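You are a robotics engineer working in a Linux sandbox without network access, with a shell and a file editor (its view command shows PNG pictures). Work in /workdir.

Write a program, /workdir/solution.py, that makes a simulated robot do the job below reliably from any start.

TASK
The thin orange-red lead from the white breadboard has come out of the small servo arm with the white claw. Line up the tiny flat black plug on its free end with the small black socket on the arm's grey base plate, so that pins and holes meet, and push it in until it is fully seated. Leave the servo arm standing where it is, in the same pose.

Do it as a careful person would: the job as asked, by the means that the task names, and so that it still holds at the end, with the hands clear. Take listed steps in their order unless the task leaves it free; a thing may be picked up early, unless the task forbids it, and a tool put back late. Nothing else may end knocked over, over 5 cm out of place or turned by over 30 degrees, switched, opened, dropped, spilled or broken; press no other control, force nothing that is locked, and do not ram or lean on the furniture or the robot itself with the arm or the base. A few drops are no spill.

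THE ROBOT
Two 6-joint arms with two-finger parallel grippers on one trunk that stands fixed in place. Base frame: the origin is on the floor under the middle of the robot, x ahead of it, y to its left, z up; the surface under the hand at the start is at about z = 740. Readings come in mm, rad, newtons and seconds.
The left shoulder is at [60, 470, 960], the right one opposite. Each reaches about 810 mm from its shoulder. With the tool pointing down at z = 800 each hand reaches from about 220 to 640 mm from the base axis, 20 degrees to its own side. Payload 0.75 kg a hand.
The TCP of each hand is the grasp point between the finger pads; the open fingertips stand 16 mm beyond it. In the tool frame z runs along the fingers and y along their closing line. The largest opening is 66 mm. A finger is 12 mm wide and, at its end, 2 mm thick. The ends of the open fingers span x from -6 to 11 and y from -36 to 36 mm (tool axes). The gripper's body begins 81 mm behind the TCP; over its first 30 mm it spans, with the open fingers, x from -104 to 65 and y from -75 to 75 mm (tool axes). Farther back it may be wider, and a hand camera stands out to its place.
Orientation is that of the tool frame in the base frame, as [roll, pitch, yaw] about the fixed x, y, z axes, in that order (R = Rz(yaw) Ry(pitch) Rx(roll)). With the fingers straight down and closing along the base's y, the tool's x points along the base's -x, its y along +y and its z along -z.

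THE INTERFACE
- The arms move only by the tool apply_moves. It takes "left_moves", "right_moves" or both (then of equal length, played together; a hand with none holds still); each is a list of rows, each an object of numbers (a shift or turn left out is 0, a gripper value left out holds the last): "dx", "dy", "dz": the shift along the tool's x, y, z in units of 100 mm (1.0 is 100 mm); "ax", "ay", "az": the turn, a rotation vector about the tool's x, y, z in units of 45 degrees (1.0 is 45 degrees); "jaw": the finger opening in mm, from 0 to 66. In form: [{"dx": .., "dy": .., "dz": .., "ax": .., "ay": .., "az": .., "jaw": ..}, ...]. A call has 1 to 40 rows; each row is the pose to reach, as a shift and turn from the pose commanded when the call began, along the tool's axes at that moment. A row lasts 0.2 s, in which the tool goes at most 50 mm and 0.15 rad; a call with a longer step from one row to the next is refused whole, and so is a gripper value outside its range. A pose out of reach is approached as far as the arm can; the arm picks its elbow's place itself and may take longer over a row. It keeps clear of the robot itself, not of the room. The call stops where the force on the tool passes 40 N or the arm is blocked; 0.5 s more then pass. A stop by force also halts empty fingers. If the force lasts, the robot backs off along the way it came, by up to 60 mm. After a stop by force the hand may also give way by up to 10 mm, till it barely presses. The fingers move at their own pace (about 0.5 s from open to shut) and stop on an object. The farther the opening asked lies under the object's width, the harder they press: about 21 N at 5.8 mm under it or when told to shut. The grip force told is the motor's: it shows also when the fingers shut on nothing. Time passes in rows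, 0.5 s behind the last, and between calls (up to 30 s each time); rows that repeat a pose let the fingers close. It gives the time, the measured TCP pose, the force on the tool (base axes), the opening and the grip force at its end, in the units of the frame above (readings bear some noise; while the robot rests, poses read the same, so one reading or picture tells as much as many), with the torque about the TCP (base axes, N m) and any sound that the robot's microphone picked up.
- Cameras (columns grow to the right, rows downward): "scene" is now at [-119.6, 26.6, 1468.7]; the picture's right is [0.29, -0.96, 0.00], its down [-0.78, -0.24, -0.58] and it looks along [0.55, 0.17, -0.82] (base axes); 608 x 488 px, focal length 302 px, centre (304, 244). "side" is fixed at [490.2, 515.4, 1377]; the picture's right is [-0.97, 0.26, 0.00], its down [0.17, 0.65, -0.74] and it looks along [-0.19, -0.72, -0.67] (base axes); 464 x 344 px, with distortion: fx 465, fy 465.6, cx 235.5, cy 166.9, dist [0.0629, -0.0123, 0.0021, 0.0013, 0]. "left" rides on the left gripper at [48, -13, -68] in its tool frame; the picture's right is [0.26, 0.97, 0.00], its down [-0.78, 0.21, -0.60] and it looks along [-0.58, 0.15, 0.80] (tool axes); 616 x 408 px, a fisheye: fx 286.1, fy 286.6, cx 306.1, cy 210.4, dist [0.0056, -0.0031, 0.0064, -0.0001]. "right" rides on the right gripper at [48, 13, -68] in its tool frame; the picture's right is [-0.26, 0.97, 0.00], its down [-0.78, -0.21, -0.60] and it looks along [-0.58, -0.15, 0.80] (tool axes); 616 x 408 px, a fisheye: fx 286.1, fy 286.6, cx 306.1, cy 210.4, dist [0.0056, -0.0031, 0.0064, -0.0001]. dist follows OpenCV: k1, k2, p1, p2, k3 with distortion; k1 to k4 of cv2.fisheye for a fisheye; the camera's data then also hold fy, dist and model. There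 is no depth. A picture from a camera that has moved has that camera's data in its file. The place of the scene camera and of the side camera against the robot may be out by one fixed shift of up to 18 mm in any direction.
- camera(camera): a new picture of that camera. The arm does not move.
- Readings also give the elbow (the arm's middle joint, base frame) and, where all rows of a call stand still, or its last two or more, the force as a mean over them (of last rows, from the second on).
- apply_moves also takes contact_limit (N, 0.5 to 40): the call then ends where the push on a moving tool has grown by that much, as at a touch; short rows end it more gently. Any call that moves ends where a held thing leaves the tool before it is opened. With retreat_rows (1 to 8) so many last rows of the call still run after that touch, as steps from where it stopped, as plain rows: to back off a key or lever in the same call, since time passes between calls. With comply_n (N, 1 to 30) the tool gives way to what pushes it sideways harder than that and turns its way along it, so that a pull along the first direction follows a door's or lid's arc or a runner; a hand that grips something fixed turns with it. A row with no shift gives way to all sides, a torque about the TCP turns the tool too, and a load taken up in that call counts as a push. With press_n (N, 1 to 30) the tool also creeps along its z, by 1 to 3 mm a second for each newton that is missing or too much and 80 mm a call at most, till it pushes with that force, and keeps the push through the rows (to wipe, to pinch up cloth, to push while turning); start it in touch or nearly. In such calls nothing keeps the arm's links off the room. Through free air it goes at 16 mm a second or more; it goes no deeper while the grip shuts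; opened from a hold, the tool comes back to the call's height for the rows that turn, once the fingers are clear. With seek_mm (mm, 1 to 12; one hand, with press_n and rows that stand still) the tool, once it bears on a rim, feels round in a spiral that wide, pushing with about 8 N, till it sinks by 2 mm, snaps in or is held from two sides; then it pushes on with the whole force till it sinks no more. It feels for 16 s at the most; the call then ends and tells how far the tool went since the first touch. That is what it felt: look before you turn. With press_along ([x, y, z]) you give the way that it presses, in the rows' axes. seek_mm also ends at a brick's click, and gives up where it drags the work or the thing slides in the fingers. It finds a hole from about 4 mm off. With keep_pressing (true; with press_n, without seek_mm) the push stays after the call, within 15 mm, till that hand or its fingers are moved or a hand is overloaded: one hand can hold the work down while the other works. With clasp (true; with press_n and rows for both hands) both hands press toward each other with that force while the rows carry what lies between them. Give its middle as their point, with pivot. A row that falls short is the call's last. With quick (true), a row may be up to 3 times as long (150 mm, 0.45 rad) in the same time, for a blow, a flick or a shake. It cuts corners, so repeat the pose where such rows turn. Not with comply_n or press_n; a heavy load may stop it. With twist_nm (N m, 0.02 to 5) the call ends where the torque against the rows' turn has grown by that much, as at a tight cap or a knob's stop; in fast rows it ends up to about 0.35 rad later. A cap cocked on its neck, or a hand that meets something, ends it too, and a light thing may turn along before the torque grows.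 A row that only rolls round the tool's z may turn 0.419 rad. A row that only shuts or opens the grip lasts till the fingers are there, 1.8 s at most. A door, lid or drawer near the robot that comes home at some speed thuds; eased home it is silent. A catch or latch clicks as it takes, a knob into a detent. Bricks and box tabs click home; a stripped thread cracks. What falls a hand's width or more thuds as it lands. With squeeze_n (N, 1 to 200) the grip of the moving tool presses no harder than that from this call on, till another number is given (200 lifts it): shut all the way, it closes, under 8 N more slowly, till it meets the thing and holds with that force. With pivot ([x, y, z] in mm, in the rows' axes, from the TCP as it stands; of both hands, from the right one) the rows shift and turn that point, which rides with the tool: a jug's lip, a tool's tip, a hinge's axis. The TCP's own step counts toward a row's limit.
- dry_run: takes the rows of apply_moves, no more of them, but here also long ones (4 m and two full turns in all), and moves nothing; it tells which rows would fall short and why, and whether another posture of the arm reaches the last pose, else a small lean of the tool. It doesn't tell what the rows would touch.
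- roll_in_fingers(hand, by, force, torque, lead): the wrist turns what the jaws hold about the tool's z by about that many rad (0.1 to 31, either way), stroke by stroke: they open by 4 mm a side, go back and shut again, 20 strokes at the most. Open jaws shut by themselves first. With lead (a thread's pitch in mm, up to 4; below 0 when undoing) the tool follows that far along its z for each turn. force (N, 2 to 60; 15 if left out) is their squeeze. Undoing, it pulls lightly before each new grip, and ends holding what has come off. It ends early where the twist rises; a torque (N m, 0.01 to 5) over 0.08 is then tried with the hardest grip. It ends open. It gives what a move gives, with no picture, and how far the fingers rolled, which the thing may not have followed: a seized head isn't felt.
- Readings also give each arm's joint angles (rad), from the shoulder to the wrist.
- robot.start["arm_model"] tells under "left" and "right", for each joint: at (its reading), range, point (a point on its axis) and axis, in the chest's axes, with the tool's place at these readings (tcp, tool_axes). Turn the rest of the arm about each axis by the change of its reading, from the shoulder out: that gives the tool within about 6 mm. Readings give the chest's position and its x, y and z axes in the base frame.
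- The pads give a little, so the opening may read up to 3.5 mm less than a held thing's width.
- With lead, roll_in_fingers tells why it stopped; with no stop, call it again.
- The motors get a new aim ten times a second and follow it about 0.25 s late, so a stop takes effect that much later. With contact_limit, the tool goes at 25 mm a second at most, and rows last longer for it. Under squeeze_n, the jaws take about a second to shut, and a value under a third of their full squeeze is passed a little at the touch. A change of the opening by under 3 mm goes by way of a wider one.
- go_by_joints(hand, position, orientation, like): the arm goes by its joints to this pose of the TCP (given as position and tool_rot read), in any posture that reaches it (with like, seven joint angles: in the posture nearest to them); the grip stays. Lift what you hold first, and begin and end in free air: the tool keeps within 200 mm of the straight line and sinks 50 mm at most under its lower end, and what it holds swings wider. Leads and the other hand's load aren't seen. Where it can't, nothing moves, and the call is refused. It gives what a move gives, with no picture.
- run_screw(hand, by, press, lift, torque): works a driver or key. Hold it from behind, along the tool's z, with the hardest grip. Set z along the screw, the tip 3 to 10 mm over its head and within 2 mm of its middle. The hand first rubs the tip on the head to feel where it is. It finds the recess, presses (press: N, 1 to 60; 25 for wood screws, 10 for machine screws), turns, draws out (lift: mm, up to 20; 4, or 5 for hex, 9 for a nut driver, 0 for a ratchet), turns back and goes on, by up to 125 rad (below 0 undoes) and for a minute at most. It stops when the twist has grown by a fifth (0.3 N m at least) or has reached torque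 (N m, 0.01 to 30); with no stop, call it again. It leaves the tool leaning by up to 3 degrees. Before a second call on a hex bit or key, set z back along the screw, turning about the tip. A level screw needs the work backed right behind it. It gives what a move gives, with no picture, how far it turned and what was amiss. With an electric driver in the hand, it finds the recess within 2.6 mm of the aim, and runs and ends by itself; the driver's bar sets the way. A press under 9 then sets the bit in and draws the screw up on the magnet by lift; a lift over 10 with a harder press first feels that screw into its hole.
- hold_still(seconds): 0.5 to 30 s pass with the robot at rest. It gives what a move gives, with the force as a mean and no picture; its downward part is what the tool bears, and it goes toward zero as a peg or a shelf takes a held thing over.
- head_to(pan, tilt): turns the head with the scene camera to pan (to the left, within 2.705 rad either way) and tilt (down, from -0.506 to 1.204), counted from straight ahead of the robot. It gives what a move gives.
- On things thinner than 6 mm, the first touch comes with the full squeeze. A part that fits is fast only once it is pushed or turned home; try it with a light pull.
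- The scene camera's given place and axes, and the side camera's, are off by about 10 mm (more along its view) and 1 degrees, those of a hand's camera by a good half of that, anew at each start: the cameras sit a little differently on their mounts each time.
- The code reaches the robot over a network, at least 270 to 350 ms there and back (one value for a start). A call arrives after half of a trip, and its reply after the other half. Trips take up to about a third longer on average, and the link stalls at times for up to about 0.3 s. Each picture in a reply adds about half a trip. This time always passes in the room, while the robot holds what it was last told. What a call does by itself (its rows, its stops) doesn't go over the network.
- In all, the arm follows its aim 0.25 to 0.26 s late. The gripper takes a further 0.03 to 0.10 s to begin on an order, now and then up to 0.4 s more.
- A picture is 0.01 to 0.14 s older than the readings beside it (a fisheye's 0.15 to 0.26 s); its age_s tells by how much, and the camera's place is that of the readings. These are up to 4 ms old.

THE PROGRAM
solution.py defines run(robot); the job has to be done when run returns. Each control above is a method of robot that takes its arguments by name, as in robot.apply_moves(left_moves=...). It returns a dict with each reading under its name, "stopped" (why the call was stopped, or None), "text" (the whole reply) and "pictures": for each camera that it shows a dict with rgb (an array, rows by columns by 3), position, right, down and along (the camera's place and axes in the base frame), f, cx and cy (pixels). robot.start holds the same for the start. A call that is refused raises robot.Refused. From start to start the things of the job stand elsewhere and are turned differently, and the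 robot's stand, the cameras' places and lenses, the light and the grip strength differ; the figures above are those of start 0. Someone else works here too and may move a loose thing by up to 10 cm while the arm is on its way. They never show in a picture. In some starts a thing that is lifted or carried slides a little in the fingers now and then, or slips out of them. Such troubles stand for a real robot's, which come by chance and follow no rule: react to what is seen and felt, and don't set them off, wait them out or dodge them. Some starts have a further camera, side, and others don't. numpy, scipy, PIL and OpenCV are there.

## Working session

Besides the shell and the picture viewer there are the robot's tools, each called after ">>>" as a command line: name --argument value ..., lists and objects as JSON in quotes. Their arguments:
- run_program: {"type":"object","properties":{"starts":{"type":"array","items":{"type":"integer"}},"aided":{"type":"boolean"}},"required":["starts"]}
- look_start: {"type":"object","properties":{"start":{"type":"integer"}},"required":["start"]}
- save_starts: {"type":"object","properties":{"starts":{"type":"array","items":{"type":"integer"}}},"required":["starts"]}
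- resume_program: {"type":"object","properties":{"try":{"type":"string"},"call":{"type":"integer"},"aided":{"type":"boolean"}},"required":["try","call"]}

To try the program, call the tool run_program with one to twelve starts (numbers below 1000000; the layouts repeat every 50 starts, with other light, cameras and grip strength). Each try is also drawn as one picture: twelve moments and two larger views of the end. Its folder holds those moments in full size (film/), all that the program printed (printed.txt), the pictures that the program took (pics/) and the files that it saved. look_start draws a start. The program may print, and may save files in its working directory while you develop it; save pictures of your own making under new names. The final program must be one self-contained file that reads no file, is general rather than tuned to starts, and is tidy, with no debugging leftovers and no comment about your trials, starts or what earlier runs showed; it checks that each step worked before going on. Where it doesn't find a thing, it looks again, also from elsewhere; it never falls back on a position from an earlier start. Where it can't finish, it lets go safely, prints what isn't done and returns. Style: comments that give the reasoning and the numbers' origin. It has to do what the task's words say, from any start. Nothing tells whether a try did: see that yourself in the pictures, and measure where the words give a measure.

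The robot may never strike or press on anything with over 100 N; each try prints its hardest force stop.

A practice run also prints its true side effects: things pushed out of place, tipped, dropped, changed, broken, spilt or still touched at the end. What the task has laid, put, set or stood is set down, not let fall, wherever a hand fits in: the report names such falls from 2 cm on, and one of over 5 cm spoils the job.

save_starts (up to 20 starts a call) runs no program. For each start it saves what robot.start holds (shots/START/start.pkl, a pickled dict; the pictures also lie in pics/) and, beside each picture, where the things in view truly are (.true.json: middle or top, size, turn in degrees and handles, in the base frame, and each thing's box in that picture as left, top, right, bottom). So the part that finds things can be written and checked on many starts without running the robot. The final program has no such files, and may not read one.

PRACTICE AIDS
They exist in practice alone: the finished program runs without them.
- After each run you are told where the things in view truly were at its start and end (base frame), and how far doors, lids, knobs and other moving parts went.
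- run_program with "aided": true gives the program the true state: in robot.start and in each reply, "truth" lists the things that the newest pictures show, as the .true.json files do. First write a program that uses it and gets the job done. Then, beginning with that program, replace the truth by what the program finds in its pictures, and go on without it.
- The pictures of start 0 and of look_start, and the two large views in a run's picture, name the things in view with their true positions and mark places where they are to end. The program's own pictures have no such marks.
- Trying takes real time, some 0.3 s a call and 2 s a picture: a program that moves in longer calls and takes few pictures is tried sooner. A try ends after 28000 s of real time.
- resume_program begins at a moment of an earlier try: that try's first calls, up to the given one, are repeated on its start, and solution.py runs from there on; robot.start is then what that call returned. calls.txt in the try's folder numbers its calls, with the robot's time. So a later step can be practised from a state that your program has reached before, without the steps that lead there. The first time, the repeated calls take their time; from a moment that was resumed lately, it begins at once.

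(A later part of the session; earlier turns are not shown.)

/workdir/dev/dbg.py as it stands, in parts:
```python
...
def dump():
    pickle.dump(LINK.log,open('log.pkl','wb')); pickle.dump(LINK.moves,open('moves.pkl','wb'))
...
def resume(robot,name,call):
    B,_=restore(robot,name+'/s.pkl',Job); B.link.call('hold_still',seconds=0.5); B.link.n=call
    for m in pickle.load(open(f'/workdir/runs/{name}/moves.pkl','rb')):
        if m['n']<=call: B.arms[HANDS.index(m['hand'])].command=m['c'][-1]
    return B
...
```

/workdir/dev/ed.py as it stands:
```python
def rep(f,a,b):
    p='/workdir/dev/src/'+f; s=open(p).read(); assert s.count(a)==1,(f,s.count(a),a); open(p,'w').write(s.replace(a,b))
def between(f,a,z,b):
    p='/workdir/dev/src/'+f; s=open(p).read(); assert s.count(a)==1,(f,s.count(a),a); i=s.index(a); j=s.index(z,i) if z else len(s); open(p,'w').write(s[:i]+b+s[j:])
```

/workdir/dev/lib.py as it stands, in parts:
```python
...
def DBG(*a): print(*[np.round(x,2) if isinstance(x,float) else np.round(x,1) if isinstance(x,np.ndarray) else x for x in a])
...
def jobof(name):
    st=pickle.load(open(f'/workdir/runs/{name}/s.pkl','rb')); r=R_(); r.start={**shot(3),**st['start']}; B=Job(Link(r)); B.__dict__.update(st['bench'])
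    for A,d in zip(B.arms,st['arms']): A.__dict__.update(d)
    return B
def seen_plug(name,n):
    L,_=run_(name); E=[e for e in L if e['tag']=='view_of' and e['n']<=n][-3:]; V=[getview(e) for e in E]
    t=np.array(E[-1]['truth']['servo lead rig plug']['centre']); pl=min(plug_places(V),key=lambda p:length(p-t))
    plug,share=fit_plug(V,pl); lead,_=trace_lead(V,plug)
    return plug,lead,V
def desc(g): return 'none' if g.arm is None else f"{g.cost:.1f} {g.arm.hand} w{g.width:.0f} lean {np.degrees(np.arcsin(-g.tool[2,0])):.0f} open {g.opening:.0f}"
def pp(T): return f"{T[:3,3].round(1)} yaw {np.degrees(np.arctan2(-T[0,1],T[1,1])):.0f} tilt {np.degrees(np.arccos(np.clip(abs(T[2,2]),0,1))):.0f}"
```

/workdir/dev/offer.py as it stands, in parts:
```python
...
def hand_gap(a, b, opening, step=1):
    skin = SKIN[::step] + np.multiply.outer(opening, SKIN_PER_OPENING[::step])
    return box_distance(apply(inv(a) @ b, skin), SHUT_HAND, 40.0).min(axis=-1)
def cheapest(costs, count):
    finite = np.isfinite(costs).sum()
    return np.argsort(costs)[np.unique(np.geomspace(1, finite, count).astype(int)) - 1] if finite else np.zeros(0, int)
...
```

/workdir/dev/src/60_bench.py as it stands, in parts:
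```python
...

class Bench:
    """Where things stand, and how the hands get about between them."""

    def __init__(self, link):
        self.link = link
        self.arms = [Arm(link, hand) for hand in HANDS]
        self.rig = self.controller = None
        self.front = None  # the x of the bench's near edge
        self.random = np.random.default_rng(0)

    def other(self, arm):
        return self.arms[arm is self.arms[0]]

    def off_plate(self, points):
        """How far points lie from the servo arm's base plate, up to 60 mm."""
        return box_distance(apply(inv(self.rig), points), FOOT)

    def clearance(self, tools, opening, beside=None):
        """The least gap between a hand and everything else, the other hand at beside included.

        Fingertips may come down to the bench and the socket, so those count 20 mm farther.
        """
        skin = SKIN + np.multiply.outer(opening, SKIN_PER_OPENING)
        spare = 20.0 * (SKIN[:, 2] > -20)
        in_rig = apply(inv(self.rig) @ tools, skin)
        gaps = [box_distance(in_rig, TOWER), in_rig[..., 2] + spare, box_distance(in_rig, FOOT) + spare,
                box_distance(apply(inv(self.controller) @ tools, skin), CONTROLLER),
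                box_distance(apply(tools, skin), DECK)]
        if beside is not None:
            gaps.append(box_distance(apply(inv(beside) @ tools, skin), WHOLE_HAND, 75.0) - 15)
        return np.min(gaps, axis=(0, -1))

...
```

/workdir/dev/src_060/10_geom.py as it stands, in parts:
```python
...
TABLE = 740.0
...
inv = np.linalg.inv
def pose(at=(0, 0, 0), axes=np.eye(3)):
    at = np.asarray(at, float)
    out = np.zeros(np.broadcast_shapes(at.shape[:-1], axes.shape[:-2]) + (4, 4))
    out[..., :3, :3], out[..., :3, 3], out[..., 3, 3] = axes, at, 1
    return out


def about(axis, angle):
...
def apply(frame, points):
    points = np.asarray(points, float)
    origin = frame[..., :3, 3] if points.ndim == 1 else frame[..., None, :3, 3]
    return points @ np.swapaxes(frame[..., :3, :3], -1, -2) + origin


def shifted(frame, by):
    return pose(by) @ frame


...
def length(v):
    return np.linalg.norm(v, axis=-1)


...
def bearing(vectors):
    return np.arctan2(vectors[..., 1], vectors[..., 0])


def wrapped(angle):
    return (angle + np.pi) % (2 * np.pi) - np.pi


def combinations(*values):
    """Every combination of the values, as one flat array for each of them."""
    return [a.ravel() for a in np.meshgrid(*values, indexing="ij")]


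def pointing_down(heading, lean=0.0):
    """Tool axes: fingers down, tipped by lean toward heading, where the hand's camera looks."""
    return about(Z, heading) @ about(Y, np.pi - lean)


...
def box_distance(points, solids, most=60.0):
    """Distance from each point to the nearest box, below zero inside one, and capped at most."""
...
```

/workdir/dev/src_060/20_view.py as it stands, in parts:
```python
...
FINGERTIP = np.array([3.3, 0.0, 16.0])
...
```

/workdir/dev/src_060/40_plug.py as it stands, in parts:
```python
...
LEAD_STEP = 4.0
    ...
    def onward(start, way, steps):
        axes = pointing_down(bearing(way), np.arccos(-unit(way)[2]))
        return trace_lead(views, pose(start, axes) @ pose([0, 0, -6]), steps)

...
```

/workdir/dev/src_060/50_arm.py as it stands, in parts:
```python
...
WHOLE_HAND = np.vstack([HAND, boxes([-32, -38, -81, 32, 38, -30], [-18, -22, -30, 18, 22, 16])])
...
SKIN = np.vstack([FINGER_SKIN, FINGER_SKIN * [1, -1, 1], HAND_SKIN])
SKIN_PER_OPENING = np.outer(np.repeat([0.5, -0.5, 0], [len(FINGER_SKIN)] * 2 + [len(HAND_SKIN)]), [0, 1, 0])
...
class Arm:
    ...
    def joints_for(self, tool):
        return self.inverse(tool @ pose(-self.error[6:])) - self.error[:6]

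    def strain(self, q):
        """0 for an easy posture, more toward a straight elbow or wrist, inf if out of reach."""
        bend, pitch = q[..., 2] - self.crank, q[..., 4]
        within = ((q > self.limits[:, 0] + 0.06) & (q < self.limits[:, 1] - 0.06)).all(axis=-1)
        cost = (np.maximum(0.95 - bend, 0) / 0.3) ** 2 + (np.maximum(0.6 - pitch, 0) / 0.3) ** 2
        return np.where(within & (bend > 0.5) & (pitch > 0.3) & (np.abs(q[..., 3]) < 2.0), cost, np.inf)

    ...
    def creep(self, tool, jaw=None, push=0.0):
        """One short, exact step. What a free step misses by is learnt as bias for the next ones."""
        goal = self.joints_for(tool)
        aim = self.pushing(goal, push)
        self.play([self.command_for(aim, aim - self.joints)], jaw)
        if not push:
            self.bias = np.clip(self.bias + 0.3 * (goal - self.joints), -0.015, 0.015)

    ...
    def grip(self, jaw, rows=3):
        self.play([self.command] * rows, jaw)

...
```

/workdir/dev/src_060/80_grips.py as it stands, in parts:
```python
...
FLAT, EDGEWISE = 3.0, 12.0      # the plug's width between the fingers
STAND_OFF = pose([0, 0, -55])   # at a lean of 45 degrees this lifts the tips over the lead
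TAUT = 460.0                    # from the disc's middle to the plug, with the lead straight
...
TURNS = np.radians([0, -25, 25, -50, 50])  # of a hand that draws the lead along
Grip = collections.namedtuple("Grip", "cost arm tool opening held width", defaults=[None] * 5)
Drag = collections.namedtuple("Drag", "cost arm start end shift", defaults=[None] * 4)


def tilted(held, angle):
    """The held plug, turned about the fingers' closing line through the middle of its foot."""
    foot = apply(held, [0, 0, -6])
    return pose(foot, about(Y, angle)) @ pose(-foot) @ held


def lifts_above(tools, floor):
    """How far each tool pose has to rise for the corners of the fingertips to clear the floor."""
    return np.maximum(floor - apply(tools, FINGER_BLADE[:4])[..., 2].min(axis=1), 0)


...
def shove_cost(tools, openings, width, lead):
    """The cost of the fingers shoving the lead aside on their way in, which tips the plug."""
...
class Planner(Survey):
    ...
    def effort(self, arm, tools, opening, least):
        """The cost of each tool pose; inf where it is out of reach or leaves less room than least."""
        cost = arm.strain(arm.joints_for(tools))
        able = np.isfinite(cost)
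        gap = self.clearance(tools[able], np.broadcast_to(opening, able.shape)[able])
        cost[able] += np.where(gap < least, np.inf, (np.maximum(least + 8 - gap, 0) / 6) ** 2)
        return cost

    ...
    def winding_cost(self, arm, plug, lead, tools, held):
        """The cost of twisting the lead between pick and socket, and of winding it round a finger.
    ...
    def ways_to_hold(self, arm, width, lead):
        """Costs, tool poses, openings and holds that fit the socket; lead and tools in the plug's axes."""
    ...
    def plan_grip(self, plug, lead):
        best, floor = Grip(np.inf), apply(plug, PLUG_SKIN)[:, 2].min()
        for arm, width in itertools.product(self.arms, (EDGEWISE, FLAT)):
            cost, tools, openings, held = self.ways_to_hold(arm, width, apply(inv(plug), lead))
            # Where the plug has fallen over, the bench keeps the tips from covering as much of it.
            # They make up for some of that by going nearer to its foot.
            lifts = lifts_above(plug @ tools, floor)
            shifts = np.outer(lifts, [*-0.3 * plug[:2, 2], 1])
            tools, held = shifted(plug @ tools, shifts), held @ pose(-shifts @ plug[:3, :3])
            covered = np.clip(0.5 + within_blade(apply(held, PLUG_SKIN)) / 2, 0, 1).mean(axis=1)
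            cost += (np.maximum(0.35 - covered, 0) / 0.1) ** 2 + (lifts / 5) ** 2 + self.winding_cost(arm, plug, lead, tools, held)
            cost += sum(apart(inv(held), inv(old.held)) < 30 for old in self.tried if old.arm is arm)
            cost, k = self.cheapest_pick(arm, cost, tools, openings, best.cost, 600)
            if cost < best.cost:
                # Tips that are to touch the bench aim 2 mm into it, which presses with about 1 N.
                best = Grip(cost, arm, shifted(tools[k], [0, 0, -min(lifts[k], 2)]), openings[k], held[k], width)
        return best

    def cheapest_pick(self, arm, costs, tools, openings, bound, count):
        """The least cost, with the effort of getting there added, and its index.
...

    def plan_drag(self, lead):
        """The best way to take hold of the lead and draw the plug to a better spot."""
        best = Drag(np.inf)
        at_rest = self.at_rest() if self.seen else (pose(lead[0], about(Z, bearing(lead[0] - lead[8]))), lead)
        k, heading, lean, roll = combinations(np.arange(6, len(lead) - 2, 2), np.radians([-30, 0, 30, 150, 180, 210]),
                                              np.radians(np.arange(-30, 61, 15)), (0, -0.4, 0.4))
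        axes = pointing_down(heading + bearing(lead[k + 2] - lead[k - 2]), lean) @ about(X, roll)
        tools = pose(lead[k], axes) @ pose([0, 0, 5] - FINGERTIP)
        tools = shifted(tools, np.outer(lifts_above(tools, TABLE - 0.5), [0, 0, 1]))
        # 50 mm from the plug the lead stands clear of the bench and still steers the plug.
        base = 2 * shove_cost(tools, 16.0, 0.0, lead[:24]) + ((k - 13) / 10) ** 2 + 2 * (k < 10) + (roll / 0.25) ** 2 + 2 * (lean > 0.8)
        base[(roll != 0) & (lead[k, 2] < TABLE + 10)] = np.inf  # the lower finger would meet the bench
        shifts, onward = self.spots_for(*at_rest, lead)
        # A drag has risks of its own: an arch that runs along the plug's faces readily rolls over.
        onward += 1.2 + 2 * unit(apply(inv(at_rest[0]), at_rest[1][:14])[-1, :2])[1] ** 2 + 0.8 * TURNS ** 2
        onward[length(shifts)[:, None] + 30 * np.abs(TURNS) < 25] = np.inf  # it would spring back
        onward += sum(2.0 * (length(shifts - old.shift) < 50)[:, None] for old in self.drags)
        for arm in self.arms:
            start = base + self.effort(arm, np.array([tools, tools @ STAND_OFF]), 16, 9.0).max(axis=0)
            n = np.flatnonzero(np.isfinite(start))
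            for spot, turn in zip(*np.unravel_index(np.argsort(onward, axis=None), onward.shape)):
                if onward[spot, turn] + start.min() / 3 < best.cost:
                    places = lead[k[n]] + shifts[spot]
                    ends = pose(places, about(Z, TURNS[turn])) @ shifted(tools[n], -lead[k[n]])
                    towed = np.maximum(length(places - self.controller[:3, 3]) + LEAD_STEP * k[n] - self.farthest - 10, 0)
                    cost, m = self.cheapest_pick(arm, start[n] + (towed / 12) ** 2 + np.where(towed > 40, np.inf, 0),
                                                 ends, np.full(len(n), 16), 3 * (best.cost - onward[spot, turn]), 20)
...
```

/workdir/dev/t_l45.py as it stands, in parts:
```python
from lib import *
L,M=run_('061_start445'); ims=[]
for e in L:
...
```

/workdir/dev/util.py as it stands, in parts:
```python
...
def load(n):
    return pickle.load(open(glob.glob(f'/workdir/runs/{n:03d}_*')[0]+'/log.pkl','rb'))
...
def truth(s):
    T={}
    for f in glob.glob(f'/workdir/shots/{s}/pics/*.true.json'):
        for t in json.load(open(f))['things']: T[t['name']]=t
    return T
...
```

```bash
cd /workdir/dev; python3 - <<'E'
from ed import *
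between('80_grips.py','''    def plan_drag(self, lead):''','''        shifts, onward = self.spots_for''','''    def ways_to_draw(self, arm, lead):
        """Costs and tool poses for taking hold of the lead, and the index of the point held."""
        k, heading, lean, roll = combinations(np.arange(6, len(lead) - 2, 2), np.radians([-30, 0, 30, 150, 180, 210]),
                                              np.radians(np.arange(-30, 61, 15)), (0, -0.4, 0.4))
        axes = pointing_down(heading + bearing(lead[k + 2] - lead[k - 2]), lean) @ about(X, roll)
        tools = pose(lead[k], axes) @ pose([0, 0, 5] - FINGERTIP)
        tools = shifted(tools, np.outer(lifts_above(tools, TABLE - 0.5), [0, 0, 1]))
        # 50 mm from the plug the lead stands clear of the bench and still steers the plug.
        cost = 2 * shove_cost(tools, 16.0, 0.0, lead[:24]) + ((k - 13) / 10) ** 2 + 2 * (k < 10) + (roll / 0.25) ** 2 + 2 * (lean > 0.8)
        cost[(roll != 0) & (lead[k, 2] < TABLE + 10)] = np.inf  # the lower finger would meet the bench
        cost += self.effort(arm, np.array([tools, tools @ STAND_OFF]), 16, 9.0).max(axis=0)
        return [part[np.isfinite(cost)] for part in (cost, tools, k)]

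    def plan_offer(self, helper, plug, lead):
        """The best way for one hand to hold the plug out, by its lead, to the other one."""
        best, taker, anchor = Drag(np.inf), self.other(helper), self.controller[:3, 3]
        ways = [self.ways_to_hold(taker, width, apply(inv(plug), lead)) for width in (EDGEWISE, FLAT)]
        taking, tools, openings, held = shortlist(80, *map(np.concatenate, zip(*ways)))
        drawing, starts, k = shortlist(200, *self.ways_to_draw(helper, lead))
        if not len(taking) * len(drawing):
            return best
        # The fingers swing the lead most of the way into line with them; from then on the plug goes with the hand.
        course = bearing(lead[k - 2] - lead[k + 2])
        askew = 0.35 * wrapped(2 * (bearing(starts[:, :3, 1]) - course) + np.pi)
        holds = inv(plug) @ pose(lead[k], about(Z, -askew)) @ shifted(starts, -lead[k])
        gaps = np.array([hand_gap(np.array([tools, tools @ STAND_OFF]), openings, hold).min(axis=0) for hold in holds])
        pairs = drawing[:, None] / 3 + taking + (np.maximum(25 - gaps, 0) / 12) ** 2 + np.where(gaps < 7, np.inf, 0)
        out = (plug[:3, 3] - anchor) * [1, 1, 0]
        swing, pull, turn = combinations(np.arange(-0.9, 0.91, 0.1), np.arange(-75, 176, 25), np.radians(np.arange(-100, 101, 20)))
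        spots = plug[:3, 3] - out + about(Z, swing) @ out * (1 + pull / length(out))[:, None]
        goals = pose(spots, about(Z, swing + turn) @ plug[:3, :3])
        bending = (swing / 1.2) ** 2 + (pull / 130) ** 2 + (turn / 1.3) ** 2
        bending[(self.off_plate(spots) < 25) | (spots[:, 0] < self.front + 20)] = np.inf
        at_least = bending + [(pairs + helper.strain(helper.joints_for(goal @ holds))[:, None] / 3
                               + taker.strain(taker.joints_for(goal @ tools))).min() for goal in goals]
        for n in np.argsort(at_least)[:200]:
            if at_least[n] >= best.cost:
                break
            goal, ends = goals[n], goals[n] @ holds
            away = apply(ends, FINGERTIP) - anchor
            curl = np.abs(wrapped(course + swing[n] + turn[n] - bearing(away)))
            towed = np.maximum(length(away) + LEAD_STEP * k + 30 * (curl - np.sin(curl)) - TAUT, 0)
            there = goal @ tools
            cost = (bending[n] + pairs + ((self.effort(helper, ends, 16, 7.0) + (towed / 12) ** 2) / 3)[:, None]
                    + self.effort(taker, np.array([there, there @ STAND_OFF]), openings, 7.0).max(axis=0)
                    + self.winding_cost(taker, goal, apply(goal @ inv(plug), lead[:24]), there, held))
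            if cost.min() < best.cost:
                m = cost.min(axis=1).argmin()
                best = Drag(cost.min(), helper, starts[m], ends[m], goal[:3, 3] - plug[:3, 3], True)
                j = cost[m].argmin(); note = ('offer', helper.hand, float(cost.min()), pp(goal), 'k', k[m], 'bend', float(bending[n]), 'turn', round(np.degrees(turn[n])), 'draw', float(drawing[m] / 3), 'take', float(taking[j]), 'gap', float(gaps[m, j]), 'tow', float(towed[m]))  # DBG
        if best.arm: DBG(*note)
        return best

    def plan_drag(self, lead):
        """The best way to take hold of the lead and draw the plug to a better spot."""
        best = Drag(np.inf)
        at_rest = self.at_rest() if self.seen else (pose(lead[0], about(Z, bearing(lead[0] - lead[8]))), lead)
''')
between('80_grips.py','''            start = base + self.effort''','''        return best
''' if 0 else None,'''            start, tools, k = self.ways_to_draw(arm, lead)
            for spot, turn in zip(*np.unravel_index(np.argsort(onward, axis=None), onward.shape)):
                if onward[spot, turn] + start.min(initial=np.inf) / 3 < best.cost:
                    places = lead[k] + shifts[spot]
                    ends = pose(places, about(Z, TURNS[turn])) @ shifted(tools, -lead[k])
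                    towed = np.maximum(length(places - self.controller[:3, 3]) + LEAD_STEP * k - self.farthest - 10, 0)
                    cost, m = self.cheapest_pick(arm, start + (towed / 12) ** 2 + np.where(towed > 40, np.inf, 0),
                                                 ends, np.full(len(k), 16), 3 * (best.cost - onward[spot, turn]), 20)
                    if onward[spot, turn] + cost / 3 < best.cost:
                        best = Drag(onward[spot, turn] + cost / 3, arm, tools[m], ends[m], shifts[spot])
        return best
''')
rep('80_grips.py','''"cost arm start end shift", defaults=[None] * 4)''','''"cost arm start end shift offered", defaults=[None] * 5)''')
rep('80_grips.py','''def tilted(held, angle):''','''def shortlist(count, costs, *others):
    """Up to count of the entries, mostly from among the cheapest."""
    k = np.argsort(costs)[np.unique(np.geomspace(1, len(costs), count).astype(int)) - 1 if len(costs) else []]
    return [part[k] for part in (costs, *others)]


def tilted(held, angle):''')
rep('60_bench.py','''class Bench:''','''def hand_gap(tools, opening, beside):
    """The gap to the other hand at beside, less 15 mm as that is another arm's guess of its place."""
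    skin = SKIN + np.multiply.outer(opening, SKIN_PER_OPENING)
    return box_distance(apply(inv(beside) @ tools, skin), WHOLE_HAND, 75.0).min(axis=-1) - 15


class Bench:''')
rep('60_bench.py','''        if beside is not None:
            gaps.append(box_distance(apply(inv(beside) @ tools, skin), WHOLE_HAND, 75.0) - 15)
        return np.min(gaps, axis=(0, -1))''','''        return np.minimum(np.min(gaps, axis=(0, -1)), np.inf if beside is None else hand_gap(tools, opening, beside))''')
E
cat > t_off.py <<'E'
from lib import *
import lib,time,os
from multiprocessing import Pool
cases=[('048_start200',45),('061_start403',42),('048_start205',45),('048_start107',45),('061_start412',41),('053_start319',45),('051_start74',45),('051_start78',82),('061_start442',39),('061_start445',43),('061_start449',41),('053_start301',41),('061_start416',40),('061_start442',117),('061_start442',156),('061_start442',353),('053_start301',191)]
def one(c):
    import io,contextlib
    f=io.StringIO()
    with contextlib.redirect_stdout(f):
        B=jobof(c[0]); B.front=230; p=f'/tmp/pl_{c[0]}_{c[1]}.pkl'
        if not os.path.exists(p): pickle.dump(seen_plug(*c)[:2],open(p,'wb'))
        plug,lead=pickle.load(open(p,'rb')); t=time.process_time()
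        print(c,pp(plug),desc(B.plan_grip(plug,lead)))
        for a in B.arms: B.plan_offer(a,plug,lead)
        print('   t',round(time.process_time()-t),end='')
    return f.getvalue().replace('\n   t',' t')
with Pool(6) as P: print('\n'.join(P.map(one,cases,1)))
E
nproc; OMP_NUM_THREADS=1 OPENBLAS_NUM_THREADS=1 python3 t_off.py
```

```text
2
('048_start200', 45) [517.5  95.  745. ] yaw 10 tilt 0 7.7 left w3 lean -7 open 25 t 5
('061_start403', 42) [416.  -70.5 747. ] yaw 40 tilt 2 5.9 right w12 lean 10 open 20
offer left 5.12 [355.5 -20.4 747. ] yaw 29 tilt 2 k 30 bend 0.03 turn 0 draw 1.02 take 3.59 gap 18.52 tow 0.0 t 13
('048_start205', 45) [380.3  71.8 745.1] yaw 31 tilt 3 none
offer left 5.22 [487.1  10.2 745.1] yaw 134 tilt 3 k 28 bend 1.26 turn 80 draw 1.45 take 1.67 gap 14.59 tow 0.0 t 13
('048_start107', 45) [496.9 178.1 746.2] yaw -157 tilt 0 none t 7
('061_start412', 41) [410.2  99.9 746.5] yaw -97 tilt 2 15.0 left w3 lean 43 open 27
offer left 6.81 [370.7 103.6 746.5] yaw -62 tilt 2 k 28 bend 0.33 turn 40 draw 0.94 take 3.45 gap 17.6 tow 0.0 t 13
('053_start319', 45) [454.6 115.7 745.3] yaw 85 tilt 0 4.8 right w3 lean 38 open 19 t 9
('051_start74', 45) [459.6 172.3 745.8] yaw 37 tilt 1 none
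offer left 4.91 [376.6 110.5 745.8] yaw 111 tilt 1 k 36 bend 1.75 turn 80 draw 1.88 take 0.4 gap 14.92 tow 0.0 t 7
('051_start78', 82) [449.8 114.7 745.1] yaw -89 tilt 1 none t 8
('061_start442', 39) [506.4 114.9 745.1] yaw 17 tilt 4 none t 7
('061_start445', 43) [339.4 -62.4 745.2] yaw -164 tilt 4 none
offer left 5.24 [302.4  70.  745.2] yaw -142 tilt 4 k 22 bend 0.5 turn 40 draw 0.45 take 4.21 gap 37.13 tow 0.0 t 11
('061_start449', 41) [561.3   8.7 745.2] yaw -16 tilt 4 11.6 left w3 lean 44 open 27 t 7
('053_start301', 41) [393.8  64.8 745.1] yaw -50 tilt 2 3.5 left w12 lean 41 open 20
offer left 8.14 [420.3  38.9 745.1] yaw -24 tilt 2 k 38 bend 0.08 turn 20 draw 2.35 take 5.39 gap 18.17 tow 0.0 t 14
('061_start416', 40) [417.  106.  745.1] yaw -100 tilt 1 4.1 right w3 lean 47 open 17 t 10
('061_start442', 117) [414.3 146.4 746. ] yaw 3 tilt 5 13.8 right w3 lean -15 open 21 t 12
('061_start442', 156) [361.7  73.7 745.8] yaw -1 tilt 48 none t 8
('061_start442', 353) [277.2 196.8 741.3] yaw -103 tilt 87 25.0 right w3 lean -6 open 19 t 8
('053_start301', 191) [331.7  96.8 745.2] yaw -50 tilt 26 6.5 left w3 lean -29 open 14
offer left 6.78 [382.1  34.9 745.2] yaw -19 tilt 26 k 26 bend 0.1 turn 20 draw 0.62 take 5.28 gap 15.95 tow 0.0 t 16
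```

```bash
cd /workdir/dev; python3 - <<'E'
from ed import *
rep('80_grips.py','''        drawing, starts, k = shortlist(200, *self.ways_to_draw(helper, lead))
''','''        drawing, starts, k = self.ways_to_draw(helper, lead)
        drawing = drawing - 0.75 * ((k - 13) / 10) ** 2
        keep = (k > 12) & (k % 4 == 0) & (drawing < 6)
        drawing, starts, k = drawing[keep], starts[keep], k[keep]
''')
E
OMP_NUM_THREADS=1 OPENBLAS_NUM_THREADS=1 python3 t_off.py
```

```text
('048_start200', 45) [517.5  95.  745. ] yaw 10 tilt 0 7.7 left w3 lean -7 open 25 t 4
('061_start403', 42) [416.  -70.5 747. ] yaw 40 tilt 2 5.9 right w12 lean 10 open 20
offer left 4.1 [355.5 -20.4 747. ] yaw 29 tilt 2 k 32 bend 0.03 turn 0 draw 0.3 take 3.59 gap 25.05 tow 0.0 t 11
('048_start205', 45) [380.3  71.8 745.1] yaw 31 tilt 3 none
offer left 3.76 [487.1  10.2 745.1] yaw 134 tilt 3 k 40 bend 1.26 turn 80 draw 0.75 take 1.67 gap 25.58 tow 0.0 t 11
('048_start107', 45) [496.9 178.1 746.2] yaw -157 tilt 0 none t 6
('061_start412', 41) [410.2  99.9 746.5] yaw -97 tilt 2 15.0 left w3 lean 43 open 27
offer left 6.19 [370.7 103.6 746.5] yaw -62 tilt 2 k 40 bend 0.33 turn 40 draw 0.64 take 3.45 gap 25.31 tow 0.0 t 10
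('053_start319', 45) [454.6 115.7 745.3] yaw 85 tilt 0 4.8 right w3 lean 38 open 19
offer left 6.53 [397.2 103.6 745.3] yaw 119 tilt 0 k 40 bend 0.44 turn 40 draw 0.69 take 1.39 gap 7.48 tow 0.0 t 10
('051_start74', 45) [459.6 172.3 745.8] yaw 37 tilt 1 none
offer left 3.18 [376.6 110.5 745.8] yaw 111 tilt 1 k 40 bend 1.75 turn 80 draw 0.66 take 0.4 gap 19.75 tow 0.0 t 6
('051_start78', 82) [449.8 114.7 745.1] yaw -89 tilt 1 none t 8
('061_start442', 39) [506.4 114.9 745.1] yaw 17 tilt 4 none t 6
('061_start445', 43) [339.4 -62.4 745.2] yaw -164 tilt 4 none
offer left 5.16 [280.4  58.2 745.2] yaw -142 tilt 4 k 24 bend 0.39 turn 40 draw 0.26 take 4.21 gap 44.84 tow 0.0 t 10
('061_start449', 41) [561.3   8.7 745.2] yaw -16 tilt 4 11.6 left w3 lean 44 open 27 t 6
('053_start301', 41) [393.8  64.8 745.1] yaw -50 tilt 2 3.5 left w12 lean 41 open 20
offer left 6.22 [420.3  38.9 745.1] yaw -24 tilt 2 k 40 bend 0.08 turn 20 draw 0.64 take 5.39 gap 20.98 tow 0.0 t 15
('061_start416', 40) [417.  106.  745.1] yaw -100 tilt 1 4.1 right w3 lean 47 open 17 t 9
('061_start442', 117) [414.3 146.4 746. ] yaw 3 tilt 5 13.8 right w3 lean -15 open 21
offer left 17.1 [353.  143.5 746. ] yaw 17 tilt 5 k 40 bend 0.23 turn 20 draw 1.15 take 5.13 gap 8.34 tow 41.46 t 12
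('061_start442', 156) [361.7  73.7 745.8] yaw -1 tilt 48 none t 7
('061_start442', 353) [277.2 196.8 741.3] yaw -103 tilt 87 25.0 right w3 lean -6 open 19 t 7
('053_start301', 191) [331.7  96.8 745.2] yaw -50 tilt 26 6.5 left w3 lean -29 open 14
offer left 5.46 [411.7   8.  745.2] yaw 7 tilt 26 k 40 bend 0.35 turn 40 draw 0.68 take 0.72 gap 25.07 tow 0.0 t 17
```

```bash
cd /workdir/dev; cp src/80_grips.py offer2_80.py; cp src_060/80_grips.py src/; cp src_060/60_bench.py src/; python3 - <<'E'
from ed import *
rep('60_bench.py','''        self.rig = self.controller = None
''','''        self.rig = self.controller = None
        self.front = None  # the x of the bench's near edge
''')
E
cat > y14.py <<'E'
def P():
    p=LINK.truth['servo lead rig plug']; return f"{np.array(p['centre'],int).tolist()} {p['yaw']:.0f} {p['tilt']}"
def run(robot):
    t=robot.start['t']; name='061_start442'
    call=min(pickle.load(open(f'/workdir/runs/{name}/moves.pkl','rb')),key=lambda m:abs(m['t']-t))['n']
    B=resume(robot,name,call); a=B.arms[0]; s=a.tool; print(call,P())
    for w in (7,12,18,24,30,38,46,56,66):
        a.grip(w); print(w,P(),end='; ')
    for d in (3,7,12,20,35,55):
        a.creep(s@pose([0,0,-d])); print('up',d,P(),end='; ')
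E
./mk.sh y14.py
```

```text
1878 ../solution.py
```

>>> resume_program --try "061_start442" --call 55 --aided true

```text
start 442: the program ran to its end; ended at 165 s after 16 calls; force stops 0; side effects: none; picture: runs/062_start442/film.png
truly, at the start (base frame, mm): servo lead rig plug middle [503.0, 117.0, 746.0], turned 17.0 degrees; servo claw rig middle [468.0, -119.0, 765.0], turned 151.0 degrees; claw thumb middle [337.0, -70.0, 828.0], turned to 17.5 degrees (shut 0.0, open 35.0); claw finger middle [356.0, -35.0, 828.0], turned to 17.5 degrees (shut 0.0, open 35.0); claw wrist middle [383.0, -66.0, 815.0], turned to 0.0 degrees (shut -75.0, open 75.0); claw boom middle [432.0, -89.0, 826.0], turned to -0.0 degrees (shut -25.0, open 50.0); claw turntable middle [470.0, -116.0, 815.0], turned to -0.0 degrees (shut -75.0, open 75.0); knob board middle [572.0, 287.0, 760.0], turned -52.0 degrees; servo lead middle [625.0, 202.0, 757.0]; crocodile clip middle [600.0, 362.0, 800.0], turned -142.0 degrees; claw wire middle [616.0, 344.0, 798.0]; crocodile clip middle [659.0, 288.0, 793.0], turned -142.0 degrees; roll wire middle [603.0, 366.0, 793.0]; pan wire middle [605.0, 365.0, 794.0]; tilt wire middle [649.0, 330.0, 801.0]
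truly, at the end (base frame, mm): servo lead rig plug middle [355.0, 92.0, 747.0], turned 76.0 degrees; servo claw rig middle [468.0, -119.0, 765.0], turned 151.0 degrees; claw finger middle [356.0, -35.0, 828.0], turned to 17.5 degrees (shut 0.0, open 35.0); claw thumb middle [337.0, -70.0, 828.0], turned to 17.5 degrees (shut 0.0, open 35.0); claw wrist middle [383.0, -66.0, 815.0], turned to 0.0 degrees (shut -75.0, open 75.0); claw boom middle [432.0, -89.0, 826.0], turned to -0.0 degrees (shut -25.0, open 50.0); claw turntable middle [470.0, -116.0, 815.0], turned to -0.0 degrees (shut -75.0, open 75.0); servo lead middle [538.0, 196.0, 766.0]; stripboard middle [525.0, -595.0, 748.0], turned -84.0 degrees; knob board middle [570.0, 286.0, 760.0], turned -52.0 degrees; pliers middle [607.0, -616.0, 748.0], turned -94.0 degrees; crocodile clip middle [650.0, 282.0, 793.0], turned -147.0 degrees; claw wire middle [614.0, 342.0, 798.0]; crocodile clip middle [598.0, 361.0, 800.0], turned -147.0 degrees; pan wire middle [603.0, 362.0, 794.0]; roll wire middle [602.0, 363.0, 793.0]
truly, parts that move: claw thumb turns from 0 (shut) to 35 (open) degrees: 17.5 at the start, 17.5 to 17.5 on the way, 17.5 at the end; claw finger turns from 0 (shut) to 35 (open) degrees: 17.5 at the start, 17.5 to 17.5 on the way, 17.5 at the end; claw wrist turns from -75 (shut) to 75 (open) degrees: 0 at the start, 0 to 0 on the way, 0 at the end; claw boom turns from -25 (shut) to 50 (open) degrees: -0 at the start, -0 to -0 on the way, -0 at the end; claw turntable turns from -75 (shut) to 75 (open) degrees: -0 at the start, -0 to -0 on the way, -0 at the end
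55 [336, 68, 746] 92 0
7 [337, 67, 746] 91 7; 12 [338, 71, 746] 92 8; 18 [340, 72, 746] 94 10; 24 [341, 73, 746] 97 10; 30 [342, 75, 746] 101 10; 38 [344, 77, 746] 100 10; 46 [346, 79, 747] 98 11; 56 [348, 81, 747] 93 11; 66 [350, 85, 747] 88 10; up 3 [352, 87, 747] 84 11; up 7 [353, 88, 747] 81 12; up 12 [354, 90, 747] 79 13; up 20 [354, 91, 747] 78 15; up 35 [355, 92, 747] 76 18; up 55 [355, 92, 747] 76 18;
```

>>> resume_program --try "061_start442" --call 134 --aided true

```text
start 442: the program ran to its end; ended at 363 s after 16 calls; force stops 0; side effects: none; picture: runs/063_start442/film.png
truly, at the start (base frame, mm): servo lead rig plug middle [503.0, 117.0, 746.0], turned 17.0 degrees; servo claw rig middle [468.0, -119.0, 765.0], turned 151.0 degrees; claw thumb middle [337.0, -70.0, 828.0], turned to 17.5 degrees (shut 0.0, open 35.0); claw finger middle [356.0, -35.0, 828.0], turned to 17.5 degrees (shut 0.0, open 35.0); claw wrist middle [383.0, -66.0, 815.0], turned to 0.0 degrees (shut -75.0, open 75.0); claw boom middle [432.0, -89.0, 826.0], turned to -0.0 degrees (shut -25.0, open 50.0); claw turntable middle [470.0, -116.0, 815.0], turned to -0.0 degrees (shut -75.0, open 75.0); knob board middle [572.0, 287.0, 760.0], turned -52.0 degrees; servo lead middle [625.0, 202.0, 757.0]; crocodile clip middle [600.0, 362.0, 800.0], turned -142.0 degrees; claw wire middle [616.0, 344.0, 798.0]; crocodile clip middle [659.0, 288.0, 793.0], turned -142.0 degrees; roll wire middle [603.0, 366.0, 793.0]; pan wire middle [605.0, 365.0, 794.0]; tilt wire middle [649.0, 330.0, 801.0]
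truly, at the end (base frame, mm): servo lead rig plug middle [342.0, 61.0, 746.0], turned 41.0 degrees; servo claw rig middle [468.0, -119.0, 765.0], turned 151.0 degrees; claw finger middle [356.0, -35.0, 828.0], turned to 17.5 degrees (shut 0.0, open 35.0); claw thumb middle [337.0, -70.0, 828.0], turned to 17.5 degrees (shut 0.0, open 35.0); claw wrist middle [383.0, -66.0, 815.0], turned to 0.0 degrees (shut -75.0, open 75.0); claw boom middle [432.0, -89.0, 826.0], turned to -0.0 degrees (shut -25.0, open 50.0); claw turntable middle [470.0, -116.0, 815.0], turned to -0.0 degrees (shut -75.0, open 75.0); servo lead middle [509.0, 152.0, 764.0]; tilt knob middle [515.0, 254.0, 769.0], turned to -50.0 degrees (shut -150.0, open 150.0); knob board middle [529.0, 268.0, 760.0], turned -69.0 degrees; stripboard middle [525.0, -595.0, 748.0], turned -84.0 degrees; roll knob middle [503.0, 283.0, 769.0], turned to -0.0 degrees (shut -150.0, open 150.0); pan knob middle [492.0, 313.0, 769.0], turned to -0.0 degrees (shut -150.0, open 150.0); crocodile clip middle [610.0, 242.0, 792.0], turned -160.0 degrees; pliers middle [607.0, -616.0, 748.0], turned -94.0 degrees; claw wire middle [587.0, 309.0, 798.0]
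truly, parts that move: claw thumb turns from 0 (shut) to 35 (open) degrees: 17.5 at the start, 17.5 to 17.5 on the way, 17.5 at the end; claw finger turns from 0 (shut) to 35 (open) degrees: 17.5 at the start, 17.5 to 17.5 on the way, 17.5 at the end; claw wrist turns from -75 (shut) to 75 (open) degrees: 0 at the start, 0 to 0 on the way, 0 at the end; claw boom turns from -25 (shut) to 50 (open) degrees: -0 at the start, -0 to -0 on the way, -0 at the end; claw turntable turns from -75 (shut) to 75 (open) degrees: -0 at the start, -0 to -0 on the way, -0 at the end; tilt knob turns from -150 (shut) to 150 (open) degrees: -50 at the start, -50 to -50 on the way, -50 at the end; roll knob turns from -150 (shut) to 150 (open) degrees: -0 at the start, -0 to -0 on the way, -0 at the end; pan knob turns from -150 (shut) to 150 (open) degrees: -0 at the start, -0 to -0 on the way, -0 at the end
134 [320, 42, 748] 57 16
7 [320, 41, 747] 59 11; 12 [320, 41, 747] 60 12; 18 [322, 42, 747] 63 13; 24 [323, 43, 748] 65 18; 30 [326, 46, 748] 65 23; 38 [329, 48, 748] 66 26; 46 [334, 52, 748] 62 30; 56 [338, 57, 748] 54 38; 66 [341, 59, 747] 49 48; up 3 [341, 60, 747] 46 50; up 7 [342, 60, 746] 45 52; up 12 [342, 61, 746] 42 54; up 20 [342, 61, 746] 41 55; up 35 [342, 61, 746] 41 55; up 55 [342, 61, 746] 41 55;
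```

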